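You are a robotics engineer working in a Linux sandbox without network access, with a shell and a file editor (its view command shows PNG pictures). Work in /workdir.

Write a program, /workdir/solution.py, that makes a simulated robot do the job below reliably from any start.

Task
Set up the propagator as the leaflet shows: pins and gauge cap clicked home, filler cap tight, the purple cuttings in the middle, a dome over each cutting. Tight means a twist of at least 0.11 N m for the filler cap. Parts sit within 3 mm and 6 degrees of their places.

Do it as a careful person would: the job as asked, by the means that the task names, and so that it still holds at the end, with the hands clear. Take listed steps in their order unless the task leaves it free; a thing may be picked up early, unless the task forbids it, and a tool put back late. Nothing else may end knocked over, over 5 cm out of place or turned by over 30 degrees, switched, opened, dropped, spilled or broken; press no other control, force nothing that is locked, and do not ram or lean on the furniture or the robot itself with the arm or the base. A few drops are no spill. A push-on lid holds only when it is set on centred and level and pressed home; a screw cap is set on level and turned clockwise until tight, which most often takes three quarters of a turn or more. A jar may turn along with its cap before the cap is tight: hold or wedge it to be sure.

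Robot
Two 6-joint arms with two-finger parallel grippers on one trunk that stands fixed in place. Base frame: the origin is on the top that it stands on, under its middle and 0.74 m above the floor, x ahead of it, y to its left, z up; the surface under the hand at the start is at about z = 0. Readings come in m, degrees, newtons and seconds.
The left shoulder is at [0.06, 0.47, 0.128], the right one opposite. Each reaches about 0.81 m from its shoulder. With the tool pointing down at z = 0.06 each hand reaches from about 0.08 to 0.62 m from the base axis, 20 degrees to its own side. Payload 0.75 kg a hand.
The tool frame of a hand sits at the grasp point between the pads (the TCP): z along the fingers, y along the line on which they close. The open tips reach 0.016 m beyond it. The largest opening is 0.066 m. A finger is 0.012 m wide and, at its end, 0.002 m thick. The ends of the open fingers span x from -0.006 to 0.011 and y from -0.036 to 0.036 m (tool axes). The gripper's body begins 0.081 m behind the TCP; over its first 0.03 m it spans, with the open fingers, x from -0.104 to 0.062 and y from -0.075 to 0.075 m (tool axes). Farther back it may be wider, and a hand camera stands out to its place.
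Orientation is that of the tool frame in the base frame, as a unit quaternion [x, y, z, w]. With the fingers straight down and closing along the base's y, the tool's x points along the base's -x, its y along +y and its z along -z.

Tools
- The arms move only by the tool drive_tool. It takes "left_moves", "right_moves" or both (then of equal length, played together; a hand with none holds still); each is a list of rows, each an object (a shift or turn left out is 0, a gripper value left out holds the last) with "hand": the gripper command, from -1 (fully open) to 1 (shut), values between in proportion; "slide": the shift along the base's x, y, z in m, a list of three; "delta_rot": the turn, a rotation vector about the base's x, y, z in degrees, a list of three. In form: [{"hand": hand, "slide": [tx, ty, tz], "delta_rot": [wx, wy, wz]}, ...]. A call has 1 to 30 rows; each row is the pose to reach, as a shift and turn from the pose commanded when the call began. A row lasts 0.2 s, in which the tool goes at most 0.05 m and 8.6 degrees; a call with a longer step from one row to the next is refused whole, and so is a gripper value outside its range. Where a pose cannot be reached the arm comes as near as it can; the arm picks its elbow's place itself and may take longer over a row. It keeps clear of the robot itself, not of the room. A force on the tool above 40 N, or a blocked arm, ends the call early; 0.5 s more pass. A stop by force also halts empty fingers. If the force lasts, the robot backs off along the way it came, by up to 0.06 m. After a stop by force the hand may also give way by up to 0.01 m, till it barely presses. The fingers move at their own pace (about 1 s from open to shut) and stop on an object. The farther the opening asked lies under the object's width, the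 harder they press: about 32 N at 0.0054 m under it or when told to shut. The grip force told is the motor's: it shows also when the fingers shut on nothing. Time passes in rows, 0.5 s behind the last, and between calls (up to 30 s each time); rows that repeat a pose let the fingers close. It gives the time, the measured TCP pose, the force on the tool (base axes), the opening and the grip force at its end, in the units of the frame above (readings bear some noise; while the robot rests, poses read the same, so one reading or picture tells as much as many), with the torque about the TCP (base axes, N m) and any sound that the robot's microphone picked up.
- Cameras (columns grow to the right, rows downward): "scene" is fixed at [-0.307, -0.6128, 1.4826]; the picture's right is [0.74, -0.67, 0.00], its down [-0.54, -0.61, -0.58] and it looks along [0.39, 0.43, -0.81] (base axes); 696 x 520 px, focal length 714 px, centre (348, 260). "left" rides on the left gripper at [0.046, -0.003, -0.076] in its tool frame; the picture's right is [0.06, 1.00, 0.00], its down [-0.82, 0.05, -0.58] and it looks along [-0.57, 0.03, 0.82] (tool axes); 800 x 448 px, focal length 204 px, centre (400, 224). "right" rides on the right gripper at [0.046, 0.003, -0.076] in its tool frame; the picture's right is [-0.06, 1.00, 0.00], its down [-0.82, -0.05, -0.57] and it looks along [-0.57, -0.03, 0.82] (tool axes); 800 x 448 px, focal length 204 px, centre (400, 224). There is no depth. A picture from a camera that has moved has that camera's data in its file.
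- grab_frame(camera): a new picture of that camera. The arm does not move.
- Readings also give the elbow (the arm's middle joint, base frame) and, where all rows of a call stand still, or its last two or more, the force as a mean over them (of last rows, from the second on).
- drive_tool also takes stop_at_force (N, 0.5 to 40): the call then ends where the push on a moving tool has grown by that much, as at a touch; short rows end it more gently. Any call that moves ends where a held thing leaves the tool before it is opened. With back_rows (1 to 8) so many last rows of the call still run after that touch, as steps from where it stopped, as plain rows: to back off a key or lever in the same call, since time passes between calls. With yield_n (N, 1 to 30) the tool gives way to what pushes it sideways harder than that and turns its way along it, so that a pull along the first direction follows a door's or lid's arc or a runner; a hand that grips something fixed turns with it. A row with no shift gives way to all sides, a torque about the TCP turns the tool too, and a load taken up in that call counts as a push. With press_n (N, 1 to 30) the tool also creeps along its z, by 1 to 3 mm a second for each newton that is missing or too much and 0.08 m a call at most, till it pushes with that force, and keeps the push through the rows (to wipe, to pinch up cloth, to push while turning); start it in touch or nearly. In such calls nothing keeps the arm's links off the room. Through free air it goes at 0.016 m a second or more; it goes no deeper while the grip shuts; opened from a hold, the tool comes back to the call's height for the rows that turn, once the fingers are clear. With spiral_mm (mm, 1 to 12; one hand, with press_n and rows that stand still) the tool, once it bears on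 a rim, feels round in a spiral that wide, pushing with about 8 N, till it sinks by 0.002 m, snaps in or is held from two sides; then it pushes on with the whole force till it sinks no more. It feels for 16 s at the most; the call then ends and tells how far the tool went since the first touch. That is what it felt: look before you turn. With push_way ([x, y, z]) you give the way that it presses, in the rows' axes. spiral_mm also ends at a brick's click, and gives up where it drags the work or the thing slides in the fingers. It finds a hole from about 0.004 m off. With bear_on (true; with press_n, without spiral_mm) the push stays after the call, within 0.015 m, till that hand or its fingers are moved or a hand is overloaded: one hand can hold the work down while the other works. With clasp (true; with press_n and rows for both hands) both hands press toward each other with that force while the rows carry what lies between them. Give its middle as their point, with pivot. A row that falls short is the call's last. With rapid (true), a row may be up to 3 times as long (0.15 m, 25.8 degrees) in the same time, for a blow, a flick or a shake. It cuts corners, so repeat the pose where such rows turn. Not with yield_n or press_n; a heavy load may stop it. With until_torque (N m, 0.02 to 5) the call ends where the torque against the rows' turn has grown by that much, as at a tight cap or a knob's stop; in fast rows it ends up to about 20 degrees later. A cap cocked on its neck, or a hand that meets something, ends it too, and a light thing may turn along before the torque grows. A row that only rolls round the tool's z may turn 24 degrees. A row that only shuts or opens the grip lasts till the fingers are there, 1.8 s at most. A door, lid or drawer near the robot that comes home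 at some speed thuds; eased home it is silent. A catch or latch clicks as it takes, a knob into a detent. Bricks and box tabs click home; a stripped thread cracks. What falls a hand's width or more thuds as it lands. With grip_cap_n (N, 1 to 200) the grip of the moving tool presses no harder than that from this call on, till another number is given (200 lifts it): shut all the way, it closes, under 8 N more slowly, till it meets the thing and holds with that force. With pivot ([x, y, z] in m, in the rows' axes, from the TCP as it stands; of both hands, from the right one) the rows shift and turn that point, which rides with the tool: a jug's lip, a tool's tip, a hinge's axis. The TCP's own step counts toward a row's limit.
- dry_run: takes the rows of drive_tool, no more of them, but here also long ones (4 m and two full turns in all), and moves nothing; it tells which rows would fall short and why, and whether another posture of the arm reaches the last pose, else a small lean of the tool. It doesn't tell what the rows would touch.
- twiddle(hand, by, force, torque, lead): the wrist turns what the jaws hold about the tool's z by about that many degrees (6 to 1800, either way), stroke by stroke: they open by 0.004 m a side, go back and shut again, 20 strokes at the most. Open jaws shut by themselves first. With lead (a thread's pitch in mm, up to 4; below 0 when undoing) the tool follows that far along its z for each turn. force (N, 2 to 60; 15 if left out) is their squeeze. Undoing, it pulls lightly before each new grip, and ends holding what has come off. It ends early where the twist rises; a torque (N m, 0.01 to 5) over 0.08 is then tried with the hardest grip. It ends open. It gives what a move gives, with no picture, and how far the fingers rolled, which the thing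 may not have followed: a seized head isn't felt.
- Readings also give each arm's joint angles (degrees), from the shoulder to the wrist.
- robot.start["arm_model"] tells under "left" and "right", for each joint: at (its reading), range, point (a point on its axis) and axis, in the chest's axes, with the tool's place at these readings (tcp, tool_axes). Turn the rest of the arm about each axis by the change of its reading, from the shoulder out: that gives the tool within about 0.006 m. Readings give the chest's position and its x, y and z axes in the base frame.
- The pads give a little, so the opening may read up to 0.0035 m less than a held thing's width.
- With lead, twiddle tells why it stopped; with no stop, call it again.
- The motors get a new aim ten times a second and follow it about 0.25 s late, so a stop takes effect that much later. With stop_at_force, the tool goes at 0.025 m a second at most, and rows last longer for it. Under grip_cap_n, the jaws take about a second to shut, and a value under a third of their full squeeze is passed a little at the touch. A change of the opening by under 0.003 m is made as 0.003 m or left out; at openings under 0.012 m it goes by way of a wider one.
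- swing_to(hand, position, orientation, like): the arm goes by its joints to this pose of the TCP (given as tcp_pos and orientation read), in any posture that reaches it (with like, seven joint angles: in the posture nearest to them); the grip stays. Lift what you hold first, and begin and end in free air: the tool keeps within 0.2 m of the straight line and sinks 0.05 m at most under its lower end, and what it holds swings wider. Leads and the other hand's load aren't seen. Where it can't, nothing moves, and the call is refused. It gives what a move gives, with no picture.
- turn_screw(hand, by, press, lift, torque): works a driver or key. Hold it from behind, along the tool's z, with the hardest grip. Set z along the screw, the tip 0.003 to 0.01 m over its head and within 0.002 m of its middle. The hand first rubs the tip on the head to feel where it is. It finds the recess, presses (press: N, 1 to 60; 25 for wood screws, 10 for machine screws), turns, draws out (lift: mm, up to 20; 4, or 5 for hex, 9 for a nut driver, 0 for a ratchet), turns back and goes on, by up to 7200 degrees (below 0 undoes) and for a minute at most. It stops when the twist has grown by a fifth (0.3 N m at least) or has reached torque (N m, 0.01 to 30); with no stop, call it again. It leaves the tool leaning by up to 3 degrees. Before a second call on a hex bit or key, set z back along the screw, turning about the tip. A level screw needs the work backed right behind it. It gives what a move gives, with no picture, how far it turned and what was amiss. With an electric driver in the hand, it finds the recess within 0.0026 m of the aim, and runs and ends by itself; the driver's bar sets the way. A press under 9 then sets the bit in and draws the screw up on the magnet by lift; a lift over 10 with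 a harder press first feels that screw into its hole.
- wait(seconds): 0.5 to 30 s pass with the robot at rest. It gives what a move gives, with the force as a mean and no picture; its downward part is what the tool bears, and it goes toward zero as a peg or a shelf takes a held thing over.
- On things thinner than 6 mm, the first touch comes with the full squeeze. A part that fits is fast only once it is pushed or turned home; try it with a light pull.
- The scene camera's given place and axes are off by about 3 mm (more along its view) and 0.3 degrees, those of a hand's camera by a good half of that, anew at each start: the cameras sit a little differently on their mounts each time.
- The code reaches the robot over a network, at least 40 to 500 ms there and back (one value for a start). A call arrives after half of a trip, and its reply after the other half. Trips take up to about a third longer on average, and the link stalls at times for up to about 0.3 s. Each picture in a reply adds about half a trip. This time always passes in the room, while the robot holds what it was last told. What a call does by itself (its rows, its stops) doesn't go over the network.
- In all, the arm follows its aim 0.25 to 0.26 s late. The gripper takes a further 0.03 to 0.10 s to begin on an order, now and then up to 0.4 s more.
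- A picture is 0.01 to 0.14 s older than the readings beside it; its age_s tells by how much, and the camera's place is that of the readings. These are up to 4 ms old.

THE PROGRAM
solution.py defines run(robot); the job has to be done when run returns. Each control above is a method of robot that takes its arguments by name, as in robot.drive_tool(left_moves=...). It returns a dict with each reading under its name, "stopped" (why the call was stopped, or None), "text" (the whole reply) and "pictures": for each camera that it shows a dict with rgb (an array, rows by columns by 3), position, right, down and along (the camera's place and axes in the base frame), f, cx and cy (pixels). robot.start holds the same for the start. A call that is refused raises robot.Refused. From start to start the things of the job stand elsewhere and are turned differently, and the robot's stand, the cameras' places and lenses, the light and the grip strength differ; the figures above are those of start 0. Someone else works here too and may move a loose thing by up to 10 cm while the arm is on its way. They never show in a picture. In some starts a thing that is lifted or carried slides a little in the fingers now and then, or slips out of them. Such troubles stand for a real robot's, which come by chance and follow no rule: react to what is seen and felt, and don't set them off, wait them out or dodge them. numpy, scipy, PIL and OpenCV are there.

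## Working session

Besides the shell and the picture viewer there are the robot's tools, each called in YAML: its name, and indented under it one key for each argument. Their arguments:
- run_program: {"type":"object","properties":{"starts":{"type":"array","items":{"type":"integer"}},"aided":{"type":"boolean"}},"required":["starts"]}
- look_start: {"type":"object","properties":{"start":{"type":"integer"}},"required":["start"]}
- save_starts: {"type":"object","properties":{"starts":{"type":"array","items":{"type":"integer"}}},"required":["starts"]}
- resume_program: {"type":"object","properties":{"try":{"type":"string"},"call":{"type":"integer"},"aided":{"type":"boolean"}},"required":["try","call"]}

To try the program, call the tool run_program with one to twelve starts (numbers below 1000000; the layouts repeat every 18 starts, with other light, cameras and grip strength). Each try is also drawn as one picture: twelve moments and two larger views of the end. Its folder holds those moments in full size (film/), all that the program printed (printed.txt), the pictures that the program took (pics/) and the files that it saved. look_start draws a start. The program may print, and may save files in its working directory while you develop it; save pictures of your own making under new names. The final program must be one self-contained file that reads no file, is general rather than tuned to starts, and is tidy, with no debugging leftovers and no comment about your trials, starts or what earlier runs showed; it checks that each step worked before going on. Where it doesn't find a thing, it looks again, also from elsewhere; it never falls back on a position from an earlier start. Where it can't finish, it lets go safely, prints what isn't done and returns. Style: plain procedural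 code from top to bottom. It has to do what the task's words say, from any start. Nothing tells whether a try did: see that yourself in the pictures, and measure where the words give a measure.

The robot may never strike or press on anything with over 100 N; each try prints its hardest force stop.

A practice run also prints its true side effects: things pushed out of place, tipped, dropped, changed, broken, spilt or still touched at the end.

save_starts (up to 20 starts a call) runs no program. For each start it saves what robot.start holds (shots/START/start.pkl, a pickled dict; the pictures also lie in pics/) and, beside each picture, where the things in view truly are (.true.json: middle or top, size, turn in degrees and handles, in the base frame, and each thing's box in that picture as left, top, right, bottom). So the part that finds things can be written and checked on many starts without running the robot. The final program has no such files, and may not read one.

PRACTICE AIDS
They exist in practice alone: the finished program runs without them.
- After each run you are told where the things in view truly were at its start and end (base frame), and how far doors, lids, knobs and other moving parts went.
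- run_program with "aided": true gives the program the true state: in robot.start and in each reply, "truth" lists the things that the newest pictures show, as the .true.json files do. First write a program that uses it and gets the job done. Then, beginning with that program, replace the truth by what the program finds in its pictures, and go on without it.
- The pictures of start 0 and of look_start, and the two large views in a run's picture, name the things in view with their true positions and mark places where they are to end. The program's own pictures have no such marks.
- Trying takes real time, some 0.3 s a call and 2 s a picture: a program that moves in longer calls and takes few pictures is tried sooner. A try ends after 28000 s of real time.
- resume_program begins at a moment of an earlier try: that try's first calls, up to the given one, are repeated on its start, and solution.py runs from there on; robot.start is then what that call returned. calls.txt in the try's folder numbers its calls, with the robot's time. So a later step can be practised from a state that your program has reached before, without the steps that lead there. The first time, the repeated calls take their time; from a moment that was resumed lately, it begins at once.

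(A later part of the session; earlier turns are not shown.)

```bash
cd /workdir && cat src/c_find.py src/d_move.py
```

```text
# ---------------------------------------------------------------- finding things

COUNT = {'deck': 1, 'trough': 1, 'pin': 2, 'filler cap': 1, 'tube': 1, 'float': 1, 'gauge cap': 1,
         'pot': 4, 'cutting': 4, 'dome': 4}
# The tilts of its axis at which a part can rest on the table.
TILTS = {'deck': [0], 'trough': [0], 'pin': [90], 'filler cap': [0], 'tube': [0, 86], 'float': [0, 90],
         'gauge cap': [0, 90], 'pot': [0, 68], 'cutting': [0, 90], 'dome': [0, 90]}
CELL, FARTHEST = 2 * MM, 0.6
TABLE_X, TABLE_Y = CELL * np.arange(-48, 372), CELL * np.arange(-240, 378)


def resting(kind, tilt, yaw=0.0, place=(0, 0)):
    """The pose of a part on the table with its middle over a place."""
    axes = turn(UP * yaw) @ turn([0, tilt * DEG, 0])
    size = SHAPE[kind]['size'][SHAPE[kind]['colour'] != 'hole']
    lowest = (size[:, 1:3] * np.cos(tilt * DEG) - size[:, 3:5] * np.sin(tilt * DEG)).min() if tilt else 0.0
    return pose([*(place - axes[:2, 2] * HEIGHT[kind] / 2), -lowest], axes)


def resting_doubt(kind, tilt, across):
    if tilt:
        return doubt(across, 0.3, 1.5, 2.5 * across)
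    return doubt(across, 0.3, 1.2, 1) if kind in RACKED_SHAPE else doubt(across, 0.05, 0.1, 0.5 * across)


def floor_maps(views, layers):
    """For each (colour, height): how well the views agree that this colour is at that height over the table."""
    sums = {layer: np.zeros((2, len(TABLE_X), len(TABLE_Y)), np.float32) for layer in layers}
    for view in views:
        camera = camera_pose(view)
        for colour, height in layers:
            plane = np.column_stack([[0, CELL, 0], [CELL, 0, 0], [TABLE_X[0], TABLE_Y[0], height] - camera[:3, 3]])
            lens = np.array([[view['f'], 0, view['centre'][0]], [0, view['f'], view['centre'][1]], [0, 0, 1]])
            mapping = lens @ camera[:3, :3].T @ plane
            free, like = (cv2.warpPerspective(image, mapping, (len(TABLE_Y), len(TABLE_X)),
                                              flags=cv2.INTER_LINEAR | cv2.WARP_INVERSE_MAP)
                          for image in (view['free'], np.clip(likeness(view, colour), -2, 2)))
            dx, dy, dz = TABLE_X[:, None] - camera[0, 3], TABLE_Y - camera[1, 3], height - camera[2, 3]
            ahead = dx * camera[0, 2] + dy * camera[1, 2] + dz * camera[2, 2] > 0
            weight = free * ahead / (dx ** 2 + dy ** 2 + dz ** 2) ** 1.5
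            sums[colour, height] += [like * weight, weight]
    return {layer: total / (weight + 5) for layer, (total, weight) in sums.items()}


def cross_sections(kind, tilt, level):
    """For each colour of a resting part: (colour, height) and a stencil of its widest cross-section."""
    frame, sections = resting(kind, tilt), {}
    count = int(np.hypot(HEIGHT[kind] / 2, RADIUS[kind]) / CELL) + 6
    x, y = np.mgrid[-count:count + 1, -count:count + 1] * CELL
    for body in filter(None, (SHAPE[kind], CLEAR_SHAPE.get(kind))):
        for colour in set(body['colour']) - {'hole', 'side', 'rim', 'thread'}:
            size = body['size'][body['colour'] == colour]
            height = apply(frame, UP * size[size[:, 3:].sum(1).argmax(), 1:3].mean())[2]
            own = {key: values[np.isin(body['colour'], (colour, 'hole'))] for key, values in body.items()}
            inside = contains(own, apply(inverse(frame), np.dstack([x, y, height + 0 * x])))
            around = ndimage.binary_dilation(inside, iterations=4) & ~ndimage.binary_dilation(inside)
            sections[colour, round(height + level, 3)] = (inside / inside.sum() - around / around.sum()).astype(np.float32)
    return sections


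def sightings(views, kinds, near=None, level=0.0):
    """Where the views show the colour and footprint of a part that rests at this level: (kind, pose, doubt)."""
    stances = {(kind, tilt): cross_sections(kind, tilt, level) for kind in kinds for tilt in TILTS[kind]}
    maps, found = floor_maps(views, {layer for sections in stances.values() for layer in sections}), []
    for (kind, tilt), sections in stances.items():
        long = SHAPE[kind]['box'].any()
        yaws = np.arange(0, 180, 2.0) if long else np.arange(0, 360, 15.0) if tilt else [0.0]
        best, best_yaw = np.zeros((2, len(TABLE_X), len(TABLE_Y)), np.float32)
        for yaw in yaws:
            score = np.mean([cv2.filter2D(maps[layer], -1, ndimage.rotate(stencil, yaw, reshape=False, order=1))
                             for layer, stencil in sections.items()], 0)
            best_yaw, best = np.where(score > best, yaw, best_yaw), np.maximum(score, best)
        best *= (TABLE_X[:, None] < FARTHEST) & (TABLE_Y > -0.38)
        if near is not None:
            best *= np.hypot(TABLE_X[:, None] - near[0], TABLE_Y - near[1]) < 0.2
        peaks = np.argwhere((best == ndimage.maximum_filter(best, 13)) & (best > 0.13))
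        for i, j in sorted(peaks, key=lambda peak: -best[tuple(peak)])[:1 if long else COUNT[kind] + 4]:
            yaw = best_yaw[i, j]
            for yaw in [yaw - 180] if kind == 'trough' else [yaw, yaw - 180] if tilt or long else [0]:
                frame = resting(kind, tilt, yaw * DEG, (TABLE_X[i], TABLE_Y[j]))
                for height in [level] + [RACK_FLOOR] * (kind in RACKED_SHAPE and not tilt):
                    found.append((kind, shifted(frame, UP * height), resting_doubt(kind, tilt, 2)))
    return found


def remember():
    return world['mean'].copy(), world['cov'].copy()


def recall(memory):
    world['mean'], world['cov'] = memory[0].copy(), memory[1].copy()


def clearest_views(part, views, most):
    """The nearest views that have the part's middle in the open."""
    ranked = []
    for view in views:
        camera = camera_pose(view)
        pixel, depth = project(view, camera, middle(part)[None])
        if depth[0] > 0.02 and sample(view['free'], pixel)[0]:
            ranked.append((norm(middle(part) - camera[:3, 3]), len(ranked), view))
    return [view for _, _, view in sorted(ranked)[:most]]


def leaf_shares(part, views):
    """How much of the place of a cutting's leaves looks purple, and how much green."""
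    spots = apply(part_pose(part), np.mgrid[-4:5:4, -4:5:4, 65:91:5].reshape(3, -1).T * MM)
    votes, seen = np.zeros(2), 1.0
    for view in clearest_views(part, views, 5):
        pixels = project(view, camera_pose(view), spots)[0]
        votes += [sample(likeness(view, colour), pixels).sum() for colour in ('purple', 'lime')]
        seen += sample(view['free'], pixels).sum()
    return votes / seen


def end_share(deck, views):
    """How well the filler neck and the tube's hole fit, which alone tell the deck's ends apart."""
    found = [[0.0]]
    for view in clearest_views(deck, views, 6):
        edges = part_edges(deck, view)
        if len(edges['points']):
            offsets, clear = edge_offsets(view, edges, 1.5)
            local = apply(inverse(own_pose(deck)), edges['points'])
            found.append((clear * (abs(offsets) < 1))[np.hypot(abs(local[:, 0]) - TUBE_X * MM, local[:, 1]) < 0.012])
    return np.concatenate(found).mean()


def try_sighting(kind, frame, sigma, views):
    """How well a sighting's whole shape fits the views, and its sharpened pose. The belief stays as it was."""
    memory, shares = remember(), []
    part = new_part(kind, frame, sigma)
    for view in clearest_views(part, views, 4):
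        begin_view(view)
        shares.append(match(view, part, (2, 1.5), least=0.4))
        if len(shares) == 2 and max(share or 0 for share in shares) < 0.25:
            break
    frame, shares = own_pose(part), sorted(share for share in shares if share is not None)
    quality = np.mean(shares[-3:]) * (1 if len(shares) > 1 else 0.8) if shares else 0.0
    if kind == 'cutting':
        quality = (0.15 + 0.85 * quality) * ramp(leaf_shares(part, views).max(), 0.3, 0.55)
    if kind == 'deck':
        quality = (quality + end_share(part, views)) / 2
    recall(memory)
    return quality, frame


def overlap(part, other):
    """Whether two parts claim the same spot on the table."""
    if other['done'] or {'trough', 'deck'} & {part['kind'], other['kind']}:
        return part['kind'] == other['kind'] and norm(middle(part) - middle(other)) < 1.2 * RADIUS[part['kind']]
    return norm(middle(part) - middle(other)) < 0.7 * (RADIUS[part['kind']] + RADIUS[other['kind']]) + 8 * MM


def of_kind(kind):
    return [part for part in world['parts'] if part['kind'] == kind]


def missing_kinds():
    return [kind for kind in COUNT if len(of_kind(kind)) < COUNT[kind]]


def find_parts(views, kinds, near=None, hints=()):
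    """Add the missing parts of these kinds that the views show, the best fitting first."""
    tried = [(*try_sighting(kind, frame, sigma, views), kind, sigma)
             for kind, frame, sigma in [*sightings(views, kinds, near), *hints]]
    for quality, frame, kind, sigma in sorted(tried, key=lambda entry: -entry[0]):
        if quality > 0.42 and kind in missing_kinds():
            part = new_part(kind, frame, 0.75 * sigma)
            if not any(overlap(part, other) for other in world['parts']):
                part.update(quality=quality, purple=kind == 'cutting' and np.argmax(leaf_shares(part, views)) == 0)
                world['parts'].append(part)


def calibrate_on_deck(views):
    """Bring the cameras' first large errors down by the deck alone, always taking the best view next."""
    seeds = []
    for view in [view for view in views if view['hand'] == 'left'][:4]:
        for kind, frame, _ in sightings([view], ['deck']):
            memory = remember()
            part = new_part(kind, frame, doubt(15, 0.05, 0.1, 3))
            share = match(view, part, (5, 3, 2, 1.5)) or 0
            seeds.append((share * np.sqrt(len(part_edges(part, view)['pixels'])), len(seeds), frame))
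            recall(memory)
    if not seeds:
        return False
    deck = new_part('deck', max(seeds)[2], doubt(15, 0.05, 0.1, 3))
    for hand in HANDS:
        waiting = [view for view in views if view['hand'] == hand]
        while waiting:
            gains = []
            for view in waiting:
                memory = remember()
                share = match(view, deck, (5, 3, 2, 1.5)) or 0
                gains.append((share > 0.5) * share ** 3 * np.sqrt(len(part_edges(deck, view)['pixels'])))
                recall(memory)
            if max(gains) == 0:
                break
            view = waiting.pop(int(np.argmax(gains)))
            begin_view(view)
            match(view, deck, (5, 3, 2, 1.5), least=0.5)
    return True


def refine(view, parts, reach=0.4):
    """Match the nearer of these parts in a view."""
    begin_view(view)
    eye = camera_pose(view)[:3, 3]
    for part in sorted(parts, key=lambda part: norm(middle(part) - eye) - RADIUS[part['kind']]):
        if norm(middle(part) - eye) < reach:
            match(view, part, (2, 1.5), least=0.55)


# ---------------------------------------------------------------- the room left by other things

VOXEL = 3 * CELL
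LEAFLET_SLOPE, LEAFLET_HEIGHT = np.tan(60 * DEG), 0.29


def carved_heights(views):
    """The heights of whatever else stands on the table: space that no view shows to be empty."""
    centres = np.stack(np.meshgrid(TABLE_X[1::3], TABLE_Y[1::3], np.arange(VOXEL / 2, 0.14, VOXEL), indexing='ij'), -1)
    bare = np.argwhere(floor_maps(views, [('table', 0.0)])['table', 0.0] > 0.7)
    rim = cv2.convexHull(bare.astype(np.int32))[:, 0] * CELL + [TABLE_X[0], TABLE_Y[0]]
    rim = np.vstack([segment([*a, 0], [*b, 0], 0.01)[:, :3] for a, b in zip(rim, np.roll(rim, 1, 0))])
    empty, filled = np.zeros((2,) + centres.shape[:3], np.float32)
    for view in views:
        camera = camera_pose(view)
        telling = np.zeros_like(view['free'])
        for value, points in [(1, rim)] + [(0, apply(part_pose(part), hull_points(part['kind'], 3 * MM)))
                                           for part in world['parts']]:
            pixels, depth = project(view, camera, points)
            if (depth > 0.01).sum() > 2:
                cv2.fillConvexPoly(telling, cv2.convexHull(pixels[depth > 0.01].astype(np.int32)), value)
        table = cv2.erode(likeness(view, 'table'), np.ones((2, 2)))
        pixels, depth = project(view, camera, centres)
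        pixels = pixels.reshape(len(pixels), -1, 2)
        weight = (depth > 0.01) / np.maximum(norm(centres - camera[:3, 3], axis=3) / 0.3, 1) ** 3
        empty += weight * sample(table, pixels).reshape(weight.shape)
        filled += weight * sample((1 - table) * telling * view['free'], pixels).reshape(weight.shape)
    solid = (filled > 1.0) & (empty < 0.25)
    solid = np.logical_and.accumulate(ndimage.binary_closing(np.pad(solid, 2, 'edge'))[2:-2, 2:-2, 2:-2], 2)
    return np.kron(ndimage.binary_opening(solid, np.ones((2, 2, 1))).sum(2) * VOXEL, np.ones((3, 3)))


def printed_points(views):
    """Places of marks that two views both show."""
    seen, points = [], [np.zeros((0, 3))]
    for view in views:
        grey = np.clip((view['rgb'] / view['white']).mean(2) * 200, 0, 255).astype(np.uint8)
        keys, marks = cv2.SIFT_create(1500, contrastThreshold=0.02).detectAndCompute(grey, view['free'])
        if not keys:
            continue
        camera, spots = camera_pose(view), (np.array([key.pt for key in keys]) - view['centre']) / view['f']
        eye, rays = camera[:3, 3], unit(np.column_stack([spots, np.ones(len(spots))])) @ camera[:3, :3].T
        for other_eye, other_rays, other_marks in seen:
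            if 0.05 < norm(other_eye - eye) < 0.35:
                pairs = cv2.BFMatcher(crossCheck=True).match(marks, other_marks)
                pairs = np.array([(p.queryIdx, p.trainIdx) for p in pairs if p.distance < 250], int).reshape(-1, 2)
                first, second = rays[pairs[:, 0]], other_rays[pairs[:, 1]]
                normal = np.cross(first, second)
                sine = np.maximum(norm(normal, axis=1), 1e-6)
                reach = (np.cross(other_eye - eye, second) * normal).sum(1) / sine ** 2
                meet = (abs(normal @ (other_eye - eye)) < 1.5 * MM * sine) & (reach > 0.1) & (sine > 0.17)
                points.append(eye + first[meet] * reach[meet, None])
        seen.append((eye, rays, marks))
    return np.vstack(points)


def leaflet_heights(views):
    """The leaflets are as white as the table, so they are found by their print: many marks in one leaning plane."""
    points = printed_points(views)
    points = points[(points[:, 0] > 0.45) & (points[:, 2] > 0.02) & (points[:, 2] < LEAFLET_HEIGHT)]
    for part in world['parts']:
        points = points[norm(points[:, :2] - middle(part)[:2], axis=1) > 0.035]
    feet, sides = points[:, 0] - points[:, 2] / LEAFLET_SLOPE, points[:, 1]
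    heights = np.zeros((len(TABLE_X), len(TABLE_Y)))
    for foot, side in zip(feet, sides):
        beside = abs(sides - side) < 0.04
        if (beside & (abs(feet - foot) < 2.5 * MM)).sum() > max(6, 0.25 * beside.sum()):
            strip = abs(TABLE_Y - side) < 0.035
            slope = np.clip((TABLE_X[:, None] - foot) * LEAFLET_SLOPE, 0, LEAFLET_HEIGHT)
            heights[:, strip] = np.maximum(heights[:, strip], slope)
    return heights


def solid_points(solid, margin=0.0):
    """Points around one solid of a part, in the part's frame."""
    colour, (is_box, x, z0, z1, a, b) = solid[0], np.array(solid[1]) * MM
    points = []
    for z in np.linspace(z0 - margin, z1 + margin, int((z1 - z0) / 0.02) + 2):
        if is_box:
            points += [[along, side * (b + margin), z] for along in np.linspace(-a - margin, a + margin, 19)
                       for side in (-1, 0, 1)]
        else:
            radius = np.interp(z, (z0, z1), (a, b)) + margin + (colour == 'leaf') * 4 * MM
            points += list(circle(x, z, radius, 0.01)[:, :3])
    return np.array(points)


def hull_points(kind, margin=0.0):
    return np.vstack([solid_points(solid, margin) for solid in SOLIDS[kind] + CLEAR_SOLIDS.get(kind, [])
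                      if solid[0] != 'hole'])


def understand(views):
    """From the first round of pictures: the cameras' errors, the parts and the room."""
    for view in views:
        match(view, None, (10, 5, 2, 1.5) if view is views[0] or view['hand'] != last else (2, 1.5), least=0.6)
        last = view['hand']
    for view in views:
        mask_fingers(view)
    if not calibrate_on_deck(views):
        return
    for _ in range(2):
        find_parts(views, missing_kinds())
        for view in views:
            refine(view, world['parts'])
    world['room'] = np.maximum(carved_heights(views), leaflet_heights(views))


# ---------------------------------------------------------------- moving

REACH = 0.59
# A tool that stays this far above its goal has met something.
BLOCKED = 6 * MM
COMPLIANCE = np.array([0, 0.2, 0.11, 0.7, 0.7, 0]) * DEG


class Setback(Exception):
    """A step did not work out."""


def require(condition, trouble):
    if not condition:
        raise Setback(trouble)


def call(name, **arguments):
    try:
        reply = getattr(world['robot'], name)(**arguments)
    except world['robot'].Refused as refusal:
        raise Setback(f'{name} was refused ({refusal})')
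    if 'left_tcp_pos' in reply:
        world['reply'] = reply
    world['snapped'] |= any(sound in str(reply.get('heard')) for sound in ('snap', 'click'))
    return reply


def look(hand):
    reply = call('wait', seconds=0.5)
    view = make_view(hand, call('grab_frame', camera=hand)['pictures'][hand], reply)
    begin_view(view)
    return view


def grip(hand, width, force=200):
    """Open or shut the fingers, and return their opening."""
    rows = [{'hand': float(np.clip(1 - 2 * width / MAX_OPENING, -1, 1))}] * 3
    return call('drive_tool', grip_cap_n=force, **{hand + '_moves': rows})[hand + '_width']


def softness(hand, joints):
    """How far the soft joints sag from their aim, and how far friction holds them back to either side of that."""
    load = chain(hand, joints)[3]
    return (np.array([0, 0.16 + 0.172 * load[1], 0.1 * load[2], 0.7 * load[3], 0.7 * load[4], 0]) * DEG,
            np.array([0.12, 0.4 + 0.109 * abs(load[1]), 0.3, 0.14, 0.22, 0.15]) * DEG)


def joints_at(hand, tool):
    """The joint readings at which the tool truly has this pose, or None."""
    joints = joints_for(hand, nudged(tool, -arm_values(hand, SLOP)))
    return None if joints is None else joints - joint_error(hand, joints)


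def regain_aim(hand):
    """After a stop, or a call that moves by itself: make the arm's present pose its known aim."""
    joints = read_joints(hand, world['reply'])
    aim = chain(hand, joints - softness(hand, joints)[0])[0]
    world['arms'][hand] = {'aim': aim, 'bias': np.zeros(6), 'sure': True}
    try:
        call('swing_to', hand=hand, position=aim[:3, 3].tolist(),
             orientation=Rotation.from_matrix(aim[:3, :3]).as_quat().tolist())
    except Setback:
        world['arms'][hand]['sure'] = False


def rows_for(hand, aims):
    rows, last = [], np.zeros(3)
    for aim in aims:
        slide, rotation = np.split(twist_to(world['arms'][hand]['aim'], aim), 2)
        last = min(rotation, rotation - 2 * np.pi * unit(rotation), key=lambda vector: norm(vector - last))
        rows.append({'slide': slide.tolist(), 'delta_rot': (last / DEG).tolist()})
    return {hand + '_moves': rows}


def drive(hand, aims):
    for first in range(0, len(aims), 30):
        reply = call('drive_tool', **rows_for(hand, aims[first:first + 30]))
        world['arms'][hand]['aim'] = aims[first:first + 30][-1]
        if reply['stopped'] or 'out of reach' in reply['text']:
            regain_aim(hand)
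            raise Setback(f'the {hand} arm did not get through')


def roll(hand, angle):
    """Turn the tool clockwise about its own axis, and return the torque that stands against it."""
    aim = world['arms'][hand]['aim']
    drive(hand, [aim @ pose(axes=turn(UP * share * angle)) for share in (0.3, 0.7, 1, 1, 1)])
    return world['reply'][hand + '_torque'][2]


def paced(hand, leg, step):
    """One set of joint angles for each row along a leg, slowing down at its end."""
    tools = [chain(hand, joints)[0] for joints in leg]
    moves = np.array([twist_to(a, b) for a, b in zip(tools, tools[1:])])
    rows = np.cumsum(np.r_[0, np.maximum(norm(moves[:, :3], axis=1) / step, norm(moves[:, 3:], axis=1) / 0.12) + 1e-6])
    count = int(rows[-1]) + 1
    times = np.r_[np.arange(1, count), count - 0.45, count - 0.12, count] if count > 1 else np.ones(1)
    return np.column_stack([np.interp(times / count * rows[-1], rows, angles) for angles in np.transpose(leg)])


def follow(hand, legs, step=0.03, free=True):
    """Drive along legs of joint readings, aiming beyond them by the joints' sag and friction."""
    arm, last, way = world['arms'][hand], read_joints(hand, world['reply']), np.zeros(6)
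    aims = [arm['aim']]
    for joints in np.vstack([paced(hand, leg, step) for leg in legs if len(leg) > 1]):
        way, last = np.clip(way + (joints - last) / (0.1 * DEG), -1, 1), joints
        sag, friction = softness(hand, joints)
        start = aims[-1]
        move = twist_to(start, chain(hand, joints - sag + friction * way - arm['bias'])[0])
        count = int(max(norm(move[:3]) / 0.045, norm(move[3:]) / 0.14)) + 1
        aims += [nudged(start, move * (k + 1) / count) for k in range(count)]
    drive(hand, aims[1:] + aims[-1:])
    if free and tool_pose(hand)[2, 3] - true_tool(hand, last)[2, 3] < BLOCKED:
        arm['bias'] += 0.4 * np.clip(read_joints(hand, world['reply']) - last, -0.01, 0.01)


def within_reach(hand, tool):
    """The pose, drawn level towards the shoulder as far as the arm needs."""
    wrist = tool[:3, 3] - HAND_LENGTH * tool[:3, 2] - SHOULDER[hand]
    span = np.sqrt(max(REACH ** 2 - wrist[2] ** 2, 0))
    return shifted(tool, wrist * [1, 1, 0] * min(0, span / norm(wrist[:2]) - 1))


def straight(hand, start, end):
    """A leg of joint readings that takes the tool along a straight line."""
    move = twist_to(start, end)
    shares = np.linspace(0, 1, int(norm(move[:3]) / 0.01 + norm(move[3:]) / 0.1) + 2)
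    leg = [joints_at(hand, within_reach(hand, nudged(start, move * share))) for share in shares]
    require(all(joints is not None for joints in leg), f'the {hand} arm cannot reach its way')
    return np.clip(np.unwrap(leg, axis=0), *JOINT_RANGE)


def move(hand, tool, step=0.015, free=True):
    """Go straight to a pose, and return what is left of the way."""
    follow(hand, [straight(hand, tool_pose(hand), tool)], step, free)
    return tool[:3, 3] - tool_pose(hand)[:3, 3]


def settle(hand, tool, within, heights=(0, 0, 0), upright=0.5):
    """Go to a pose by way of these heights over it (mm), until the tool is close enough; height counts by a share."""
    for height in heights:
        left = move(hand, shifted(tool, UP * height * MM))
        if norm(left * [1, 1, upright]) < within and height < 3 or left[2] < -BLOCKED:
            break


def descend(hand, tool):
    """Go down to a pose slowly and in short stages. Where something is in the way, ease off and return False."""
    start = tool_pose(hand)
    way = twist_to(start, tool)
    for share in np.linspace(0, 1, int(norm(way[:3]) / 0.015) + 2)[1:]:
        if move(hand, nudged(start, way * share), 0.006, free=False)[2] < -BLOCKED:
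            move(hand, tool_pose(hand), free=False)
            return False
    return True


def push(hand, tool, force):
    """Aim so far beyond a pose that the soft joints push straight down there with about this force."""
    joints = joints_at(hand, tool)
    read, points, lines, _ = chain(hand, joints)
    give = COMPLIANCE * jacobian(points, lines, read[:3, 3])[2] * force
    follow(hand, [np.array([read_joints(hand, world['reply']), joints - give])], 0.06, free=False)


def rise(hand, by, step=0.015):
    move(hand, shifted(tool_pose(hand), UP * by), step)
```

```bash
cd /workdir && cat src/e_plan.py; sed -n 80,125p src/b_see.py
```

```text
# ---------------------------------------------------------------- planning grasps and ways

PINCH = np.array([3.5, 0, 10]) * MM
TIP = 15.6 * MM
SPARE_OPENING = 14 * MM
# For each kind: the height of the grip on it and its width there (mm), and the squeeze (N).
HOLD = {'deck': (12.5, 19.5, 200), 'pin': (29.5, 16.4, 200), 'filler cap': (13, 31.1, 200), 'tube': (60, 22.5, 20),
        'float': (79, 8.4, 20), 'gauge cap': (42, 21.4, 20), 'pot': (38, 38.6, 15), 'cutting': (44.5, 29.5, 5),
        'dome': (89, 13.5, 15)}
# How far above its final place each kind is lined up before it goes in, once or twice (mm).
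GAPS = {'deck': [12], 'pin': [26], 'filler cap': [15], 'tube': [56], 'float': [74], 'gauge cap': [30, 12], 'pot': [30],
        'cutting': [42], 'dome': [78, 16]}
COLLARED = ('pot', 'cutting', 'dome')
# The cost of a grasp in which the camera looks along the part, and so measures it poorly.
POOR_VIEW = {'pin': 3, 'tube': 3, 'float': 4, 'gauge cap': 3, 'cutting': 0.5}
LEANS = (0, 15, -15, 30, -30, 42, -42, 50, -50, 90, -90)
MARGINS = np.array([0, 2, 4, 7, 10, 15, 20]) * MM
# The gripper behind the fingers, as boxes in the tool's axes: x from and to, half width, z from and to (mm).
GRIPPER_BOXES = [(-22, 24, 76, -105, -78), (-35, 35, 32, -235, -88), (20, 63, 12, -93, -71), (-105, -30, 27, -142, -97)]
# Whatever travels keeps above the tallest loose thing, which may have been moved.
TRANSIT = 0.112
PARKING = {'left': pose([0.3, 0.58, 0.26], tool_axes(0)), 'right': pose([0.3, -0.47, 0.26], tool_axes(0))}


def gripper_points(opening):
    points = []
    for z in np.r_[15.6:-24:-4, -24:-82:-8]:
        low, high, inner, outer = (np.interp(-z, (-15.6, 39, 54, 82), values) for values in (
            (-1, -22, -27, -15), (8, 21, 28.5, 22), (0, 6, 7.6, 8), (2, 19.7, 23.5, 24)))
        points += [[x, side * (y + opening / MM / 2), z] for x in np.linspace(low, high, 4) for y in (inner, outer)
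                   for side in (-1, 1)]
    for x0, x1, half, z0, z1 in GRIPPER_BOXES:
        counts = np.array([x1 - x0, 2 * half, z1 - z0]) // 14 + 2
        grid = np.indices(counts).reshape(3, -1).T / (counts - 1)
        points += list([x0, -half, z0] + grid[(grid % 1 == 0).any(1)] * [x1 - x0, 2 * half, z1 - z0])
    return np.array(points) * MM


def cells(points):
    return (np.clip(np.round((points[..., 0] - TABLE_X[0]) / CELL).astype(int), 0, len(TABLE_X) - 1),
            np.clip(np.round((points[..., 1] - TABLE_Y[0]) / CELL).astype(int), 0, len(TABLE_Y) - 1))


def height_maps(without=None):
    """The heights of everything on the table, widened by each of the margins."""
    heights = world['room'].astype(np.float32)
    for part in world['parts']:
        if part is without or part['hand']:
            continue
        own, frame = np.zeros_like(heights), part_pose(part)
        for solid in SOLIDS[part['kind']] + CLEAR_SOLIDS.get(part['kind'], []):
            points = apply(frame, solid_points(solid))
            outline = cv2.convexHull(np.column_stack(cells(points)[::-1]).astype(np.int32))
            if solid[0] != 'hole':
                own = np.maximum(own, cv2.fillConvexPoly(np.zeros_like(own), outline, float(points[:, 2].max())))
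            elif part['kind'] == 'trough':
                cv2.fillConvexPoly(own, outline, float(points[:, 2].min()))
        heights = np.maximum(heights, own)
    discs = [np.hypot(*np.ogrid[-n:n + 1, -n:n + 1]) <= n + 0.3 for n in np.round(MARGINS / CELL).astype(int)]
    return np.array([cv2.dilate(heights, disc.astype(np.uint8)) for disc in discs])


def clearance(maps, points, slack=1.0):
    """The widest margin that these points keep; below zero, how deep they would be in something."""
    rows, columns = cells(points)
    depth = (maps[:, rows, columns] + MARGINS[:, None] * slack - points[:, 2]).max(1)
    return MARGINS[depth <= 0].max() if depth[0] <= 0 else -depth[0]


def comfortable(joints):
    return (joints is not None and (abs(joints - JOINT_RANGE.mean(0)) < np.ptp(JOINT_RANGE, axis=0) / 2 - 5 * DEG).all()
            and joints[2] > 39 * DEG and abs(joints[3]) < 100 * DEG and joints[4] > 15 * DEG)


def route(hand, goal):
    """Legs of joint readings to a pose: straight up, across at the lowest clear height, and straight down."""
    start, maps = tool_pose(hand), height_maps()
    held = [part for part in world['parts'] if part['hand'] == hand]
    points = np.vstack([gripper_points(world['reply'][hand + '_width'])]
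                       + [apply(own_pose(part), hull_points(part['kind'])) for part in held])
    near = norm(twist_to(start, goal) * [1, 1, 0, 0.1, 0.1, 0.1]) < 0.02
    best = -np.inf, None
    hang = max(tool[2, 3] - apply(tool, points)[:, 2].min() for tool in (start, goal))
    for height in np.arange(0.02 if near else TRANSIT + hang, 0.32, 0.015):
        up, down = (straight(hand, tool, shifted(tool, UP * max(height - tool[2, 3], 0))) for tool in (start, goal))
        across = np.linspace(up[-1], down[-1], int(abs(up[-1] - down[-1]).max() / 0.04) + 2)
        room = min(clearance(maps, apply(true_tool(hand, joints), points)) for joints in across)
        if room > best[0]:
            best = room, [leg for leg in (up, across, down[::-1]) if abs(leg[0] - leg[-1]).max() > 1e-4]
        if room >= (4 * MM if near else 15 * MM):
            break
    return best[1]


def can_go(hand, goal):
    """Whether the arm would get to a pose without meeting the robot's own body."""
    joints = np.vstack([leg[np.linspace(0, len(leg) - 1, 9).astype(int)] for leg in route(hand, goal)] or [[]])
    if not joints.size:
        return True
    try:
        return 'short' not in call('dry_run', **rows_for(hand, [chain(hand, row)[0] for row in joints]))['text']
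    except Setback:
        return False


def travel(hand, goal):
    legs = route(hand, goal)
    if legs:
        follow(hand, legs)
    if not world['arms'][hand]['sure']:
        regain_aim(hand)
        move(hand, goal)
    require(tool_pose(hand)[2, 3] < goal[2, 3] + 2 * BLOCKED, f'something is in the way of the {hand} hand')


def make_way_for(hand):
    other = HANDS[hand == 'left']
    if norm(tool_pose(other)[:3, 3] - PARKING[other][:3, 3]) > 0.05:
        travel(other, PARKING[other])


def squared(part):
    """The part's pose, turned about its axis so that its y is level when it lies and its x is ahead when it stands."""
    frame = part_pose(part)
    if part['kind'] == 'deck':
        return frame
    axis = frame[:3, 2]
    side = unit(np.cross(axis, [1, 0, 0]) if axis[2] > 0.85 else np.cross(UP, axis))
    return pose(frame[:3, 3], np.column_stack([np.cross(side, axis), side, axis]))


def grasp(kind, yaw, lean):
    """The tool's pose in the frame of the part that it holds. On a short collar, a leaning hand grips higher and
    nearer to the low corner of its fingertips."""
    slant = np.sin(lean * DEG) * (kind in COLLARED)
    pinch = PINCH * [0.3 if kind == 'filler cap' else 1, 1, 1] + [3 * MM * slant, 0, 0]
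    return pose(UP * (HOLD[kind][0] * MM + 3 * MM * min(abs(slant), 0.5)), tool_axes(yaw, lean)) @ pose(-pinch)


def off_the_table(tool):
    """The tool's pose, raised as far as the fingertips need."""
    return shifted(tool, UP * max(0.8 * MM - apply(tool, [[-1 * MM, 0, TIP], [8 * MM, 0, TIP]])[:, 2].min(), 0))


def ways_to_hold(kind, frame, maps, lift, screwing=False):
    """For each (hand, lean): the grasps on a part at this pose with their costs, the cheapest first.
    Grasps like those that were tried in vain cost more."""
    points = gripper_points(HOLD[kind][1] * MM + SPARE_OPENING)
    slack = ramp(points[:, 2], 0.0, -0.05)
    yaws = (90, -90) if kind == 'deck' else range(-180, 180, 15) if frame[2, 2] > 0.85 else (0, 180)
    ways = {}
    for lean in (0,) if kind == 'deck' or screwing else LEANS:
        for yaw in (45, -135) if screwing else yaws:
            tool = off_the_table(frame @ grasp(kind, yaw, lean))
            if tool[2, 2] > -0.6:
                continue
            room = clearance(maps, apply(tool, points), slack)
            cost = np.interp(room / MM, (-30, -0.1, 0, 2, 4, 7, 10, 15), (60, 20, 12, 6, 3, 1.2, 0.5, 0))
            cost += (np.arccos(-tool[2, 2]) / (40 * DEG)) ** 2
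            cost += POOR_VIEW.get(kind, 0) * np.interp(lean, (-90, -50, -15, 0, 15, 30), (0, 1, 1, 0.4, 0.2, 0))
            cost += 1.5 * sum(norm(twist_to(tool, tried) * [10, 10, 10, 1, 1, 1]) < 0.5 for tried in world['tried'])
            for hand in HANDS:
                low, high = (joints_for(hand, shifted(tool, UP * height)) for height in (0, lift))
                if comfortable(low) and comfortable(high) and not (screwing and low[5] > 70 * DEG):
                    strain = ramp(low[4], 40 * DEG, 15 * DEG) + 2 * ramp(high[2], 55 * DEG, 39 * DEG) + 0.1 * abs(low[5])
                    style = hand, yaw if kind == 'deck' else lean
                    ways.setdefault(style, []).append((cost + strain, yaw, lean))
    return {style: sorted(found) for style, found in ways.items()}


def cheapest(takes, puts):
    return min([(takes[style][0][0] + puts[style][0][0], style) for style in takes if takes[style] and puts.get(style)],
               default=(np.inf, None))


def resting_places(part, maps):
    """Poses on free spots of the table, where a part can wait for another grasp."""
    kind, frame = part['kind'], part_pose(part)
    tilt = 0 if frame[2, 2] > 0.85 else TILTS[kind][-1]
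    free = ndimage.distance_transform_edt(maps[0] < 1 * MM) * CELL
    reach = np.hypot(TABLE_X[:, None] - SHOULDER['left'][0], abs(TABLE_Y) + SHOULDER['left'][1])
    merit = np.minimum(free, 0.07) - 0.25 * np.maximum(reach - 0.56, 0)
    merit[(free < (HEIGHT[kind] / 2 if tilt else RADIUS[kind]) + 10 * MM)] = -1
    merit[(TABLE_X < 0.09) | (TABLE_X > 0.48)] = merit[:, (TABLE_Y < -0.2) | (TABLE_Y > 0.55)] = -1
    places = []
    for _ in range(6):
        i, j = np.unravel_index(merit.argmax(), merit.shape)
        if merit[i, j] > -1:
            places += [resting(kind, tilt, yaw * DEG, (TABLE_X[i], TABLE_Y[j])) for yaw in range(0, 360 if tilt else 1, 30)]
        merit[np.hypot(TABLE_X[:, None] - TABLE_X[i], TABLE_Y - TABLE_Y[j]) < 0.05] = -1
    return places


def plan_transfer(part, goal):
    """How to move a part: (hand, grasp, the tool's pose for setting it down, a resting place or None for the goal)."""
    kind, frame, maps = part['kind'], squared(part), height_maps(part)
    takes = ways_to_hold(kind, frame, maps, 0.07 if kind == 'cutting' else 0.04)
    puts = ways_to_hold(kind, goal, maps, (GAPS[kind][0] + 5) * MM, kind == 'filler cap')
    targets = [(0.0, None, puts)]
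    stable = kind != 'deck' and (kind != 'float' or frame[2, 2] < 0.85)
    for _ in range(60):
        if stable and len(targets) == 1 and cheapest(takes, puts)[0] > 4:
            for place in resting_places(part, maps):
                ways = ways_to_hold(kind, place, maps, 0.04)
                targets.append((3 + cheapest(ways, puts)[0], place, ways))
        extra, place, ways = min(targets, key=lambda target: target[0] + cheapest(takes, target[2])[0])
        cost, style = cheapest(takes, ways)
        if not extra + cost < 50:
            break
        hand = style[0]
        make_way_for(hand)
        take = grasp(kind, *takes[style][0][1:])
        put = (goal if place is None else place) @ grasp(kind, *ways[style][0][1:])
        if not can_go(hand, off_the_table(frame @ take)):
            takes[style].pop(0)
        elif not can_go(hand, off_the_table(put)):
            ways[style].pop(0)
        else:
            world['tried'] += [frame @ take, put]
            return hand, take, put, place
    raise Setback(f'there is no clear grasp on the {kind}')

    def about(point):
        return np.hstack([np.eye(6)[:, :3], jacobian(point, np.eye(3), origin)])

    matrix[:, slots[MOUNT]] = -about(camera_pose(view)[:3, 3]) @ axes
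    if not held:
        matrix[:, slots[OFFSET]] = -jacobian(points, lines, origin)
        matrix[:, slots[FLEX]] = matrix[:, slots[OFFSET]] * load
        matrix[:, slots[SLOP]] = -about(tool[:3, 3])
    if part:
        matrix[:, part['slots']] = axes if held else np.eye(6)
    return matrix


# ---------------------------------------------------------------- pictures

def project(view, camera, points):
    """Pixels and depths of points."""
    local = (points - camera[:3, 3]) @ camera[:3, :3]
    depth = local[..., 2]
    return local[..., :2] / np.maximum(depth, 1e-3)[..., None] * view['f'] + view['centre'], depth


def sample(image, pixels):
    size = pixels.shape[:-1] + image.shape[2:]
    if not pixels.size:
        return np.zeros(size)
    grid = pixels.reshape(-1, pixels.shape[-2], 2).astype(np.float32)
    return cv2.remap(image, grid, None, cv2.INTER_LINEAR).reshape(size)


def on_finger(points, side, opening):
    return (points + [0, opening / 2, 0]) * [1, side, 1]


def mask_fingers(view):
    camera = nudged(view['mount'], arm_values(view['hand'], MOUNT))
    free = np.ones(view['rgb'].shape[:2], np.uint8)
    for side in (-1, 1):
        corners = project(view, camera, on_finger(FINGER_OUTLINE, side, view['opening']))[0]
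        cv2.fillPoly(free, [np.round(corners).astype(np.int32)], 0)
    view['free'] = cv2.erode(free, np.ones((7, 7)), borderValue=0)
    world['cache'].clear()


def make_view(hand, picture, reply):
```

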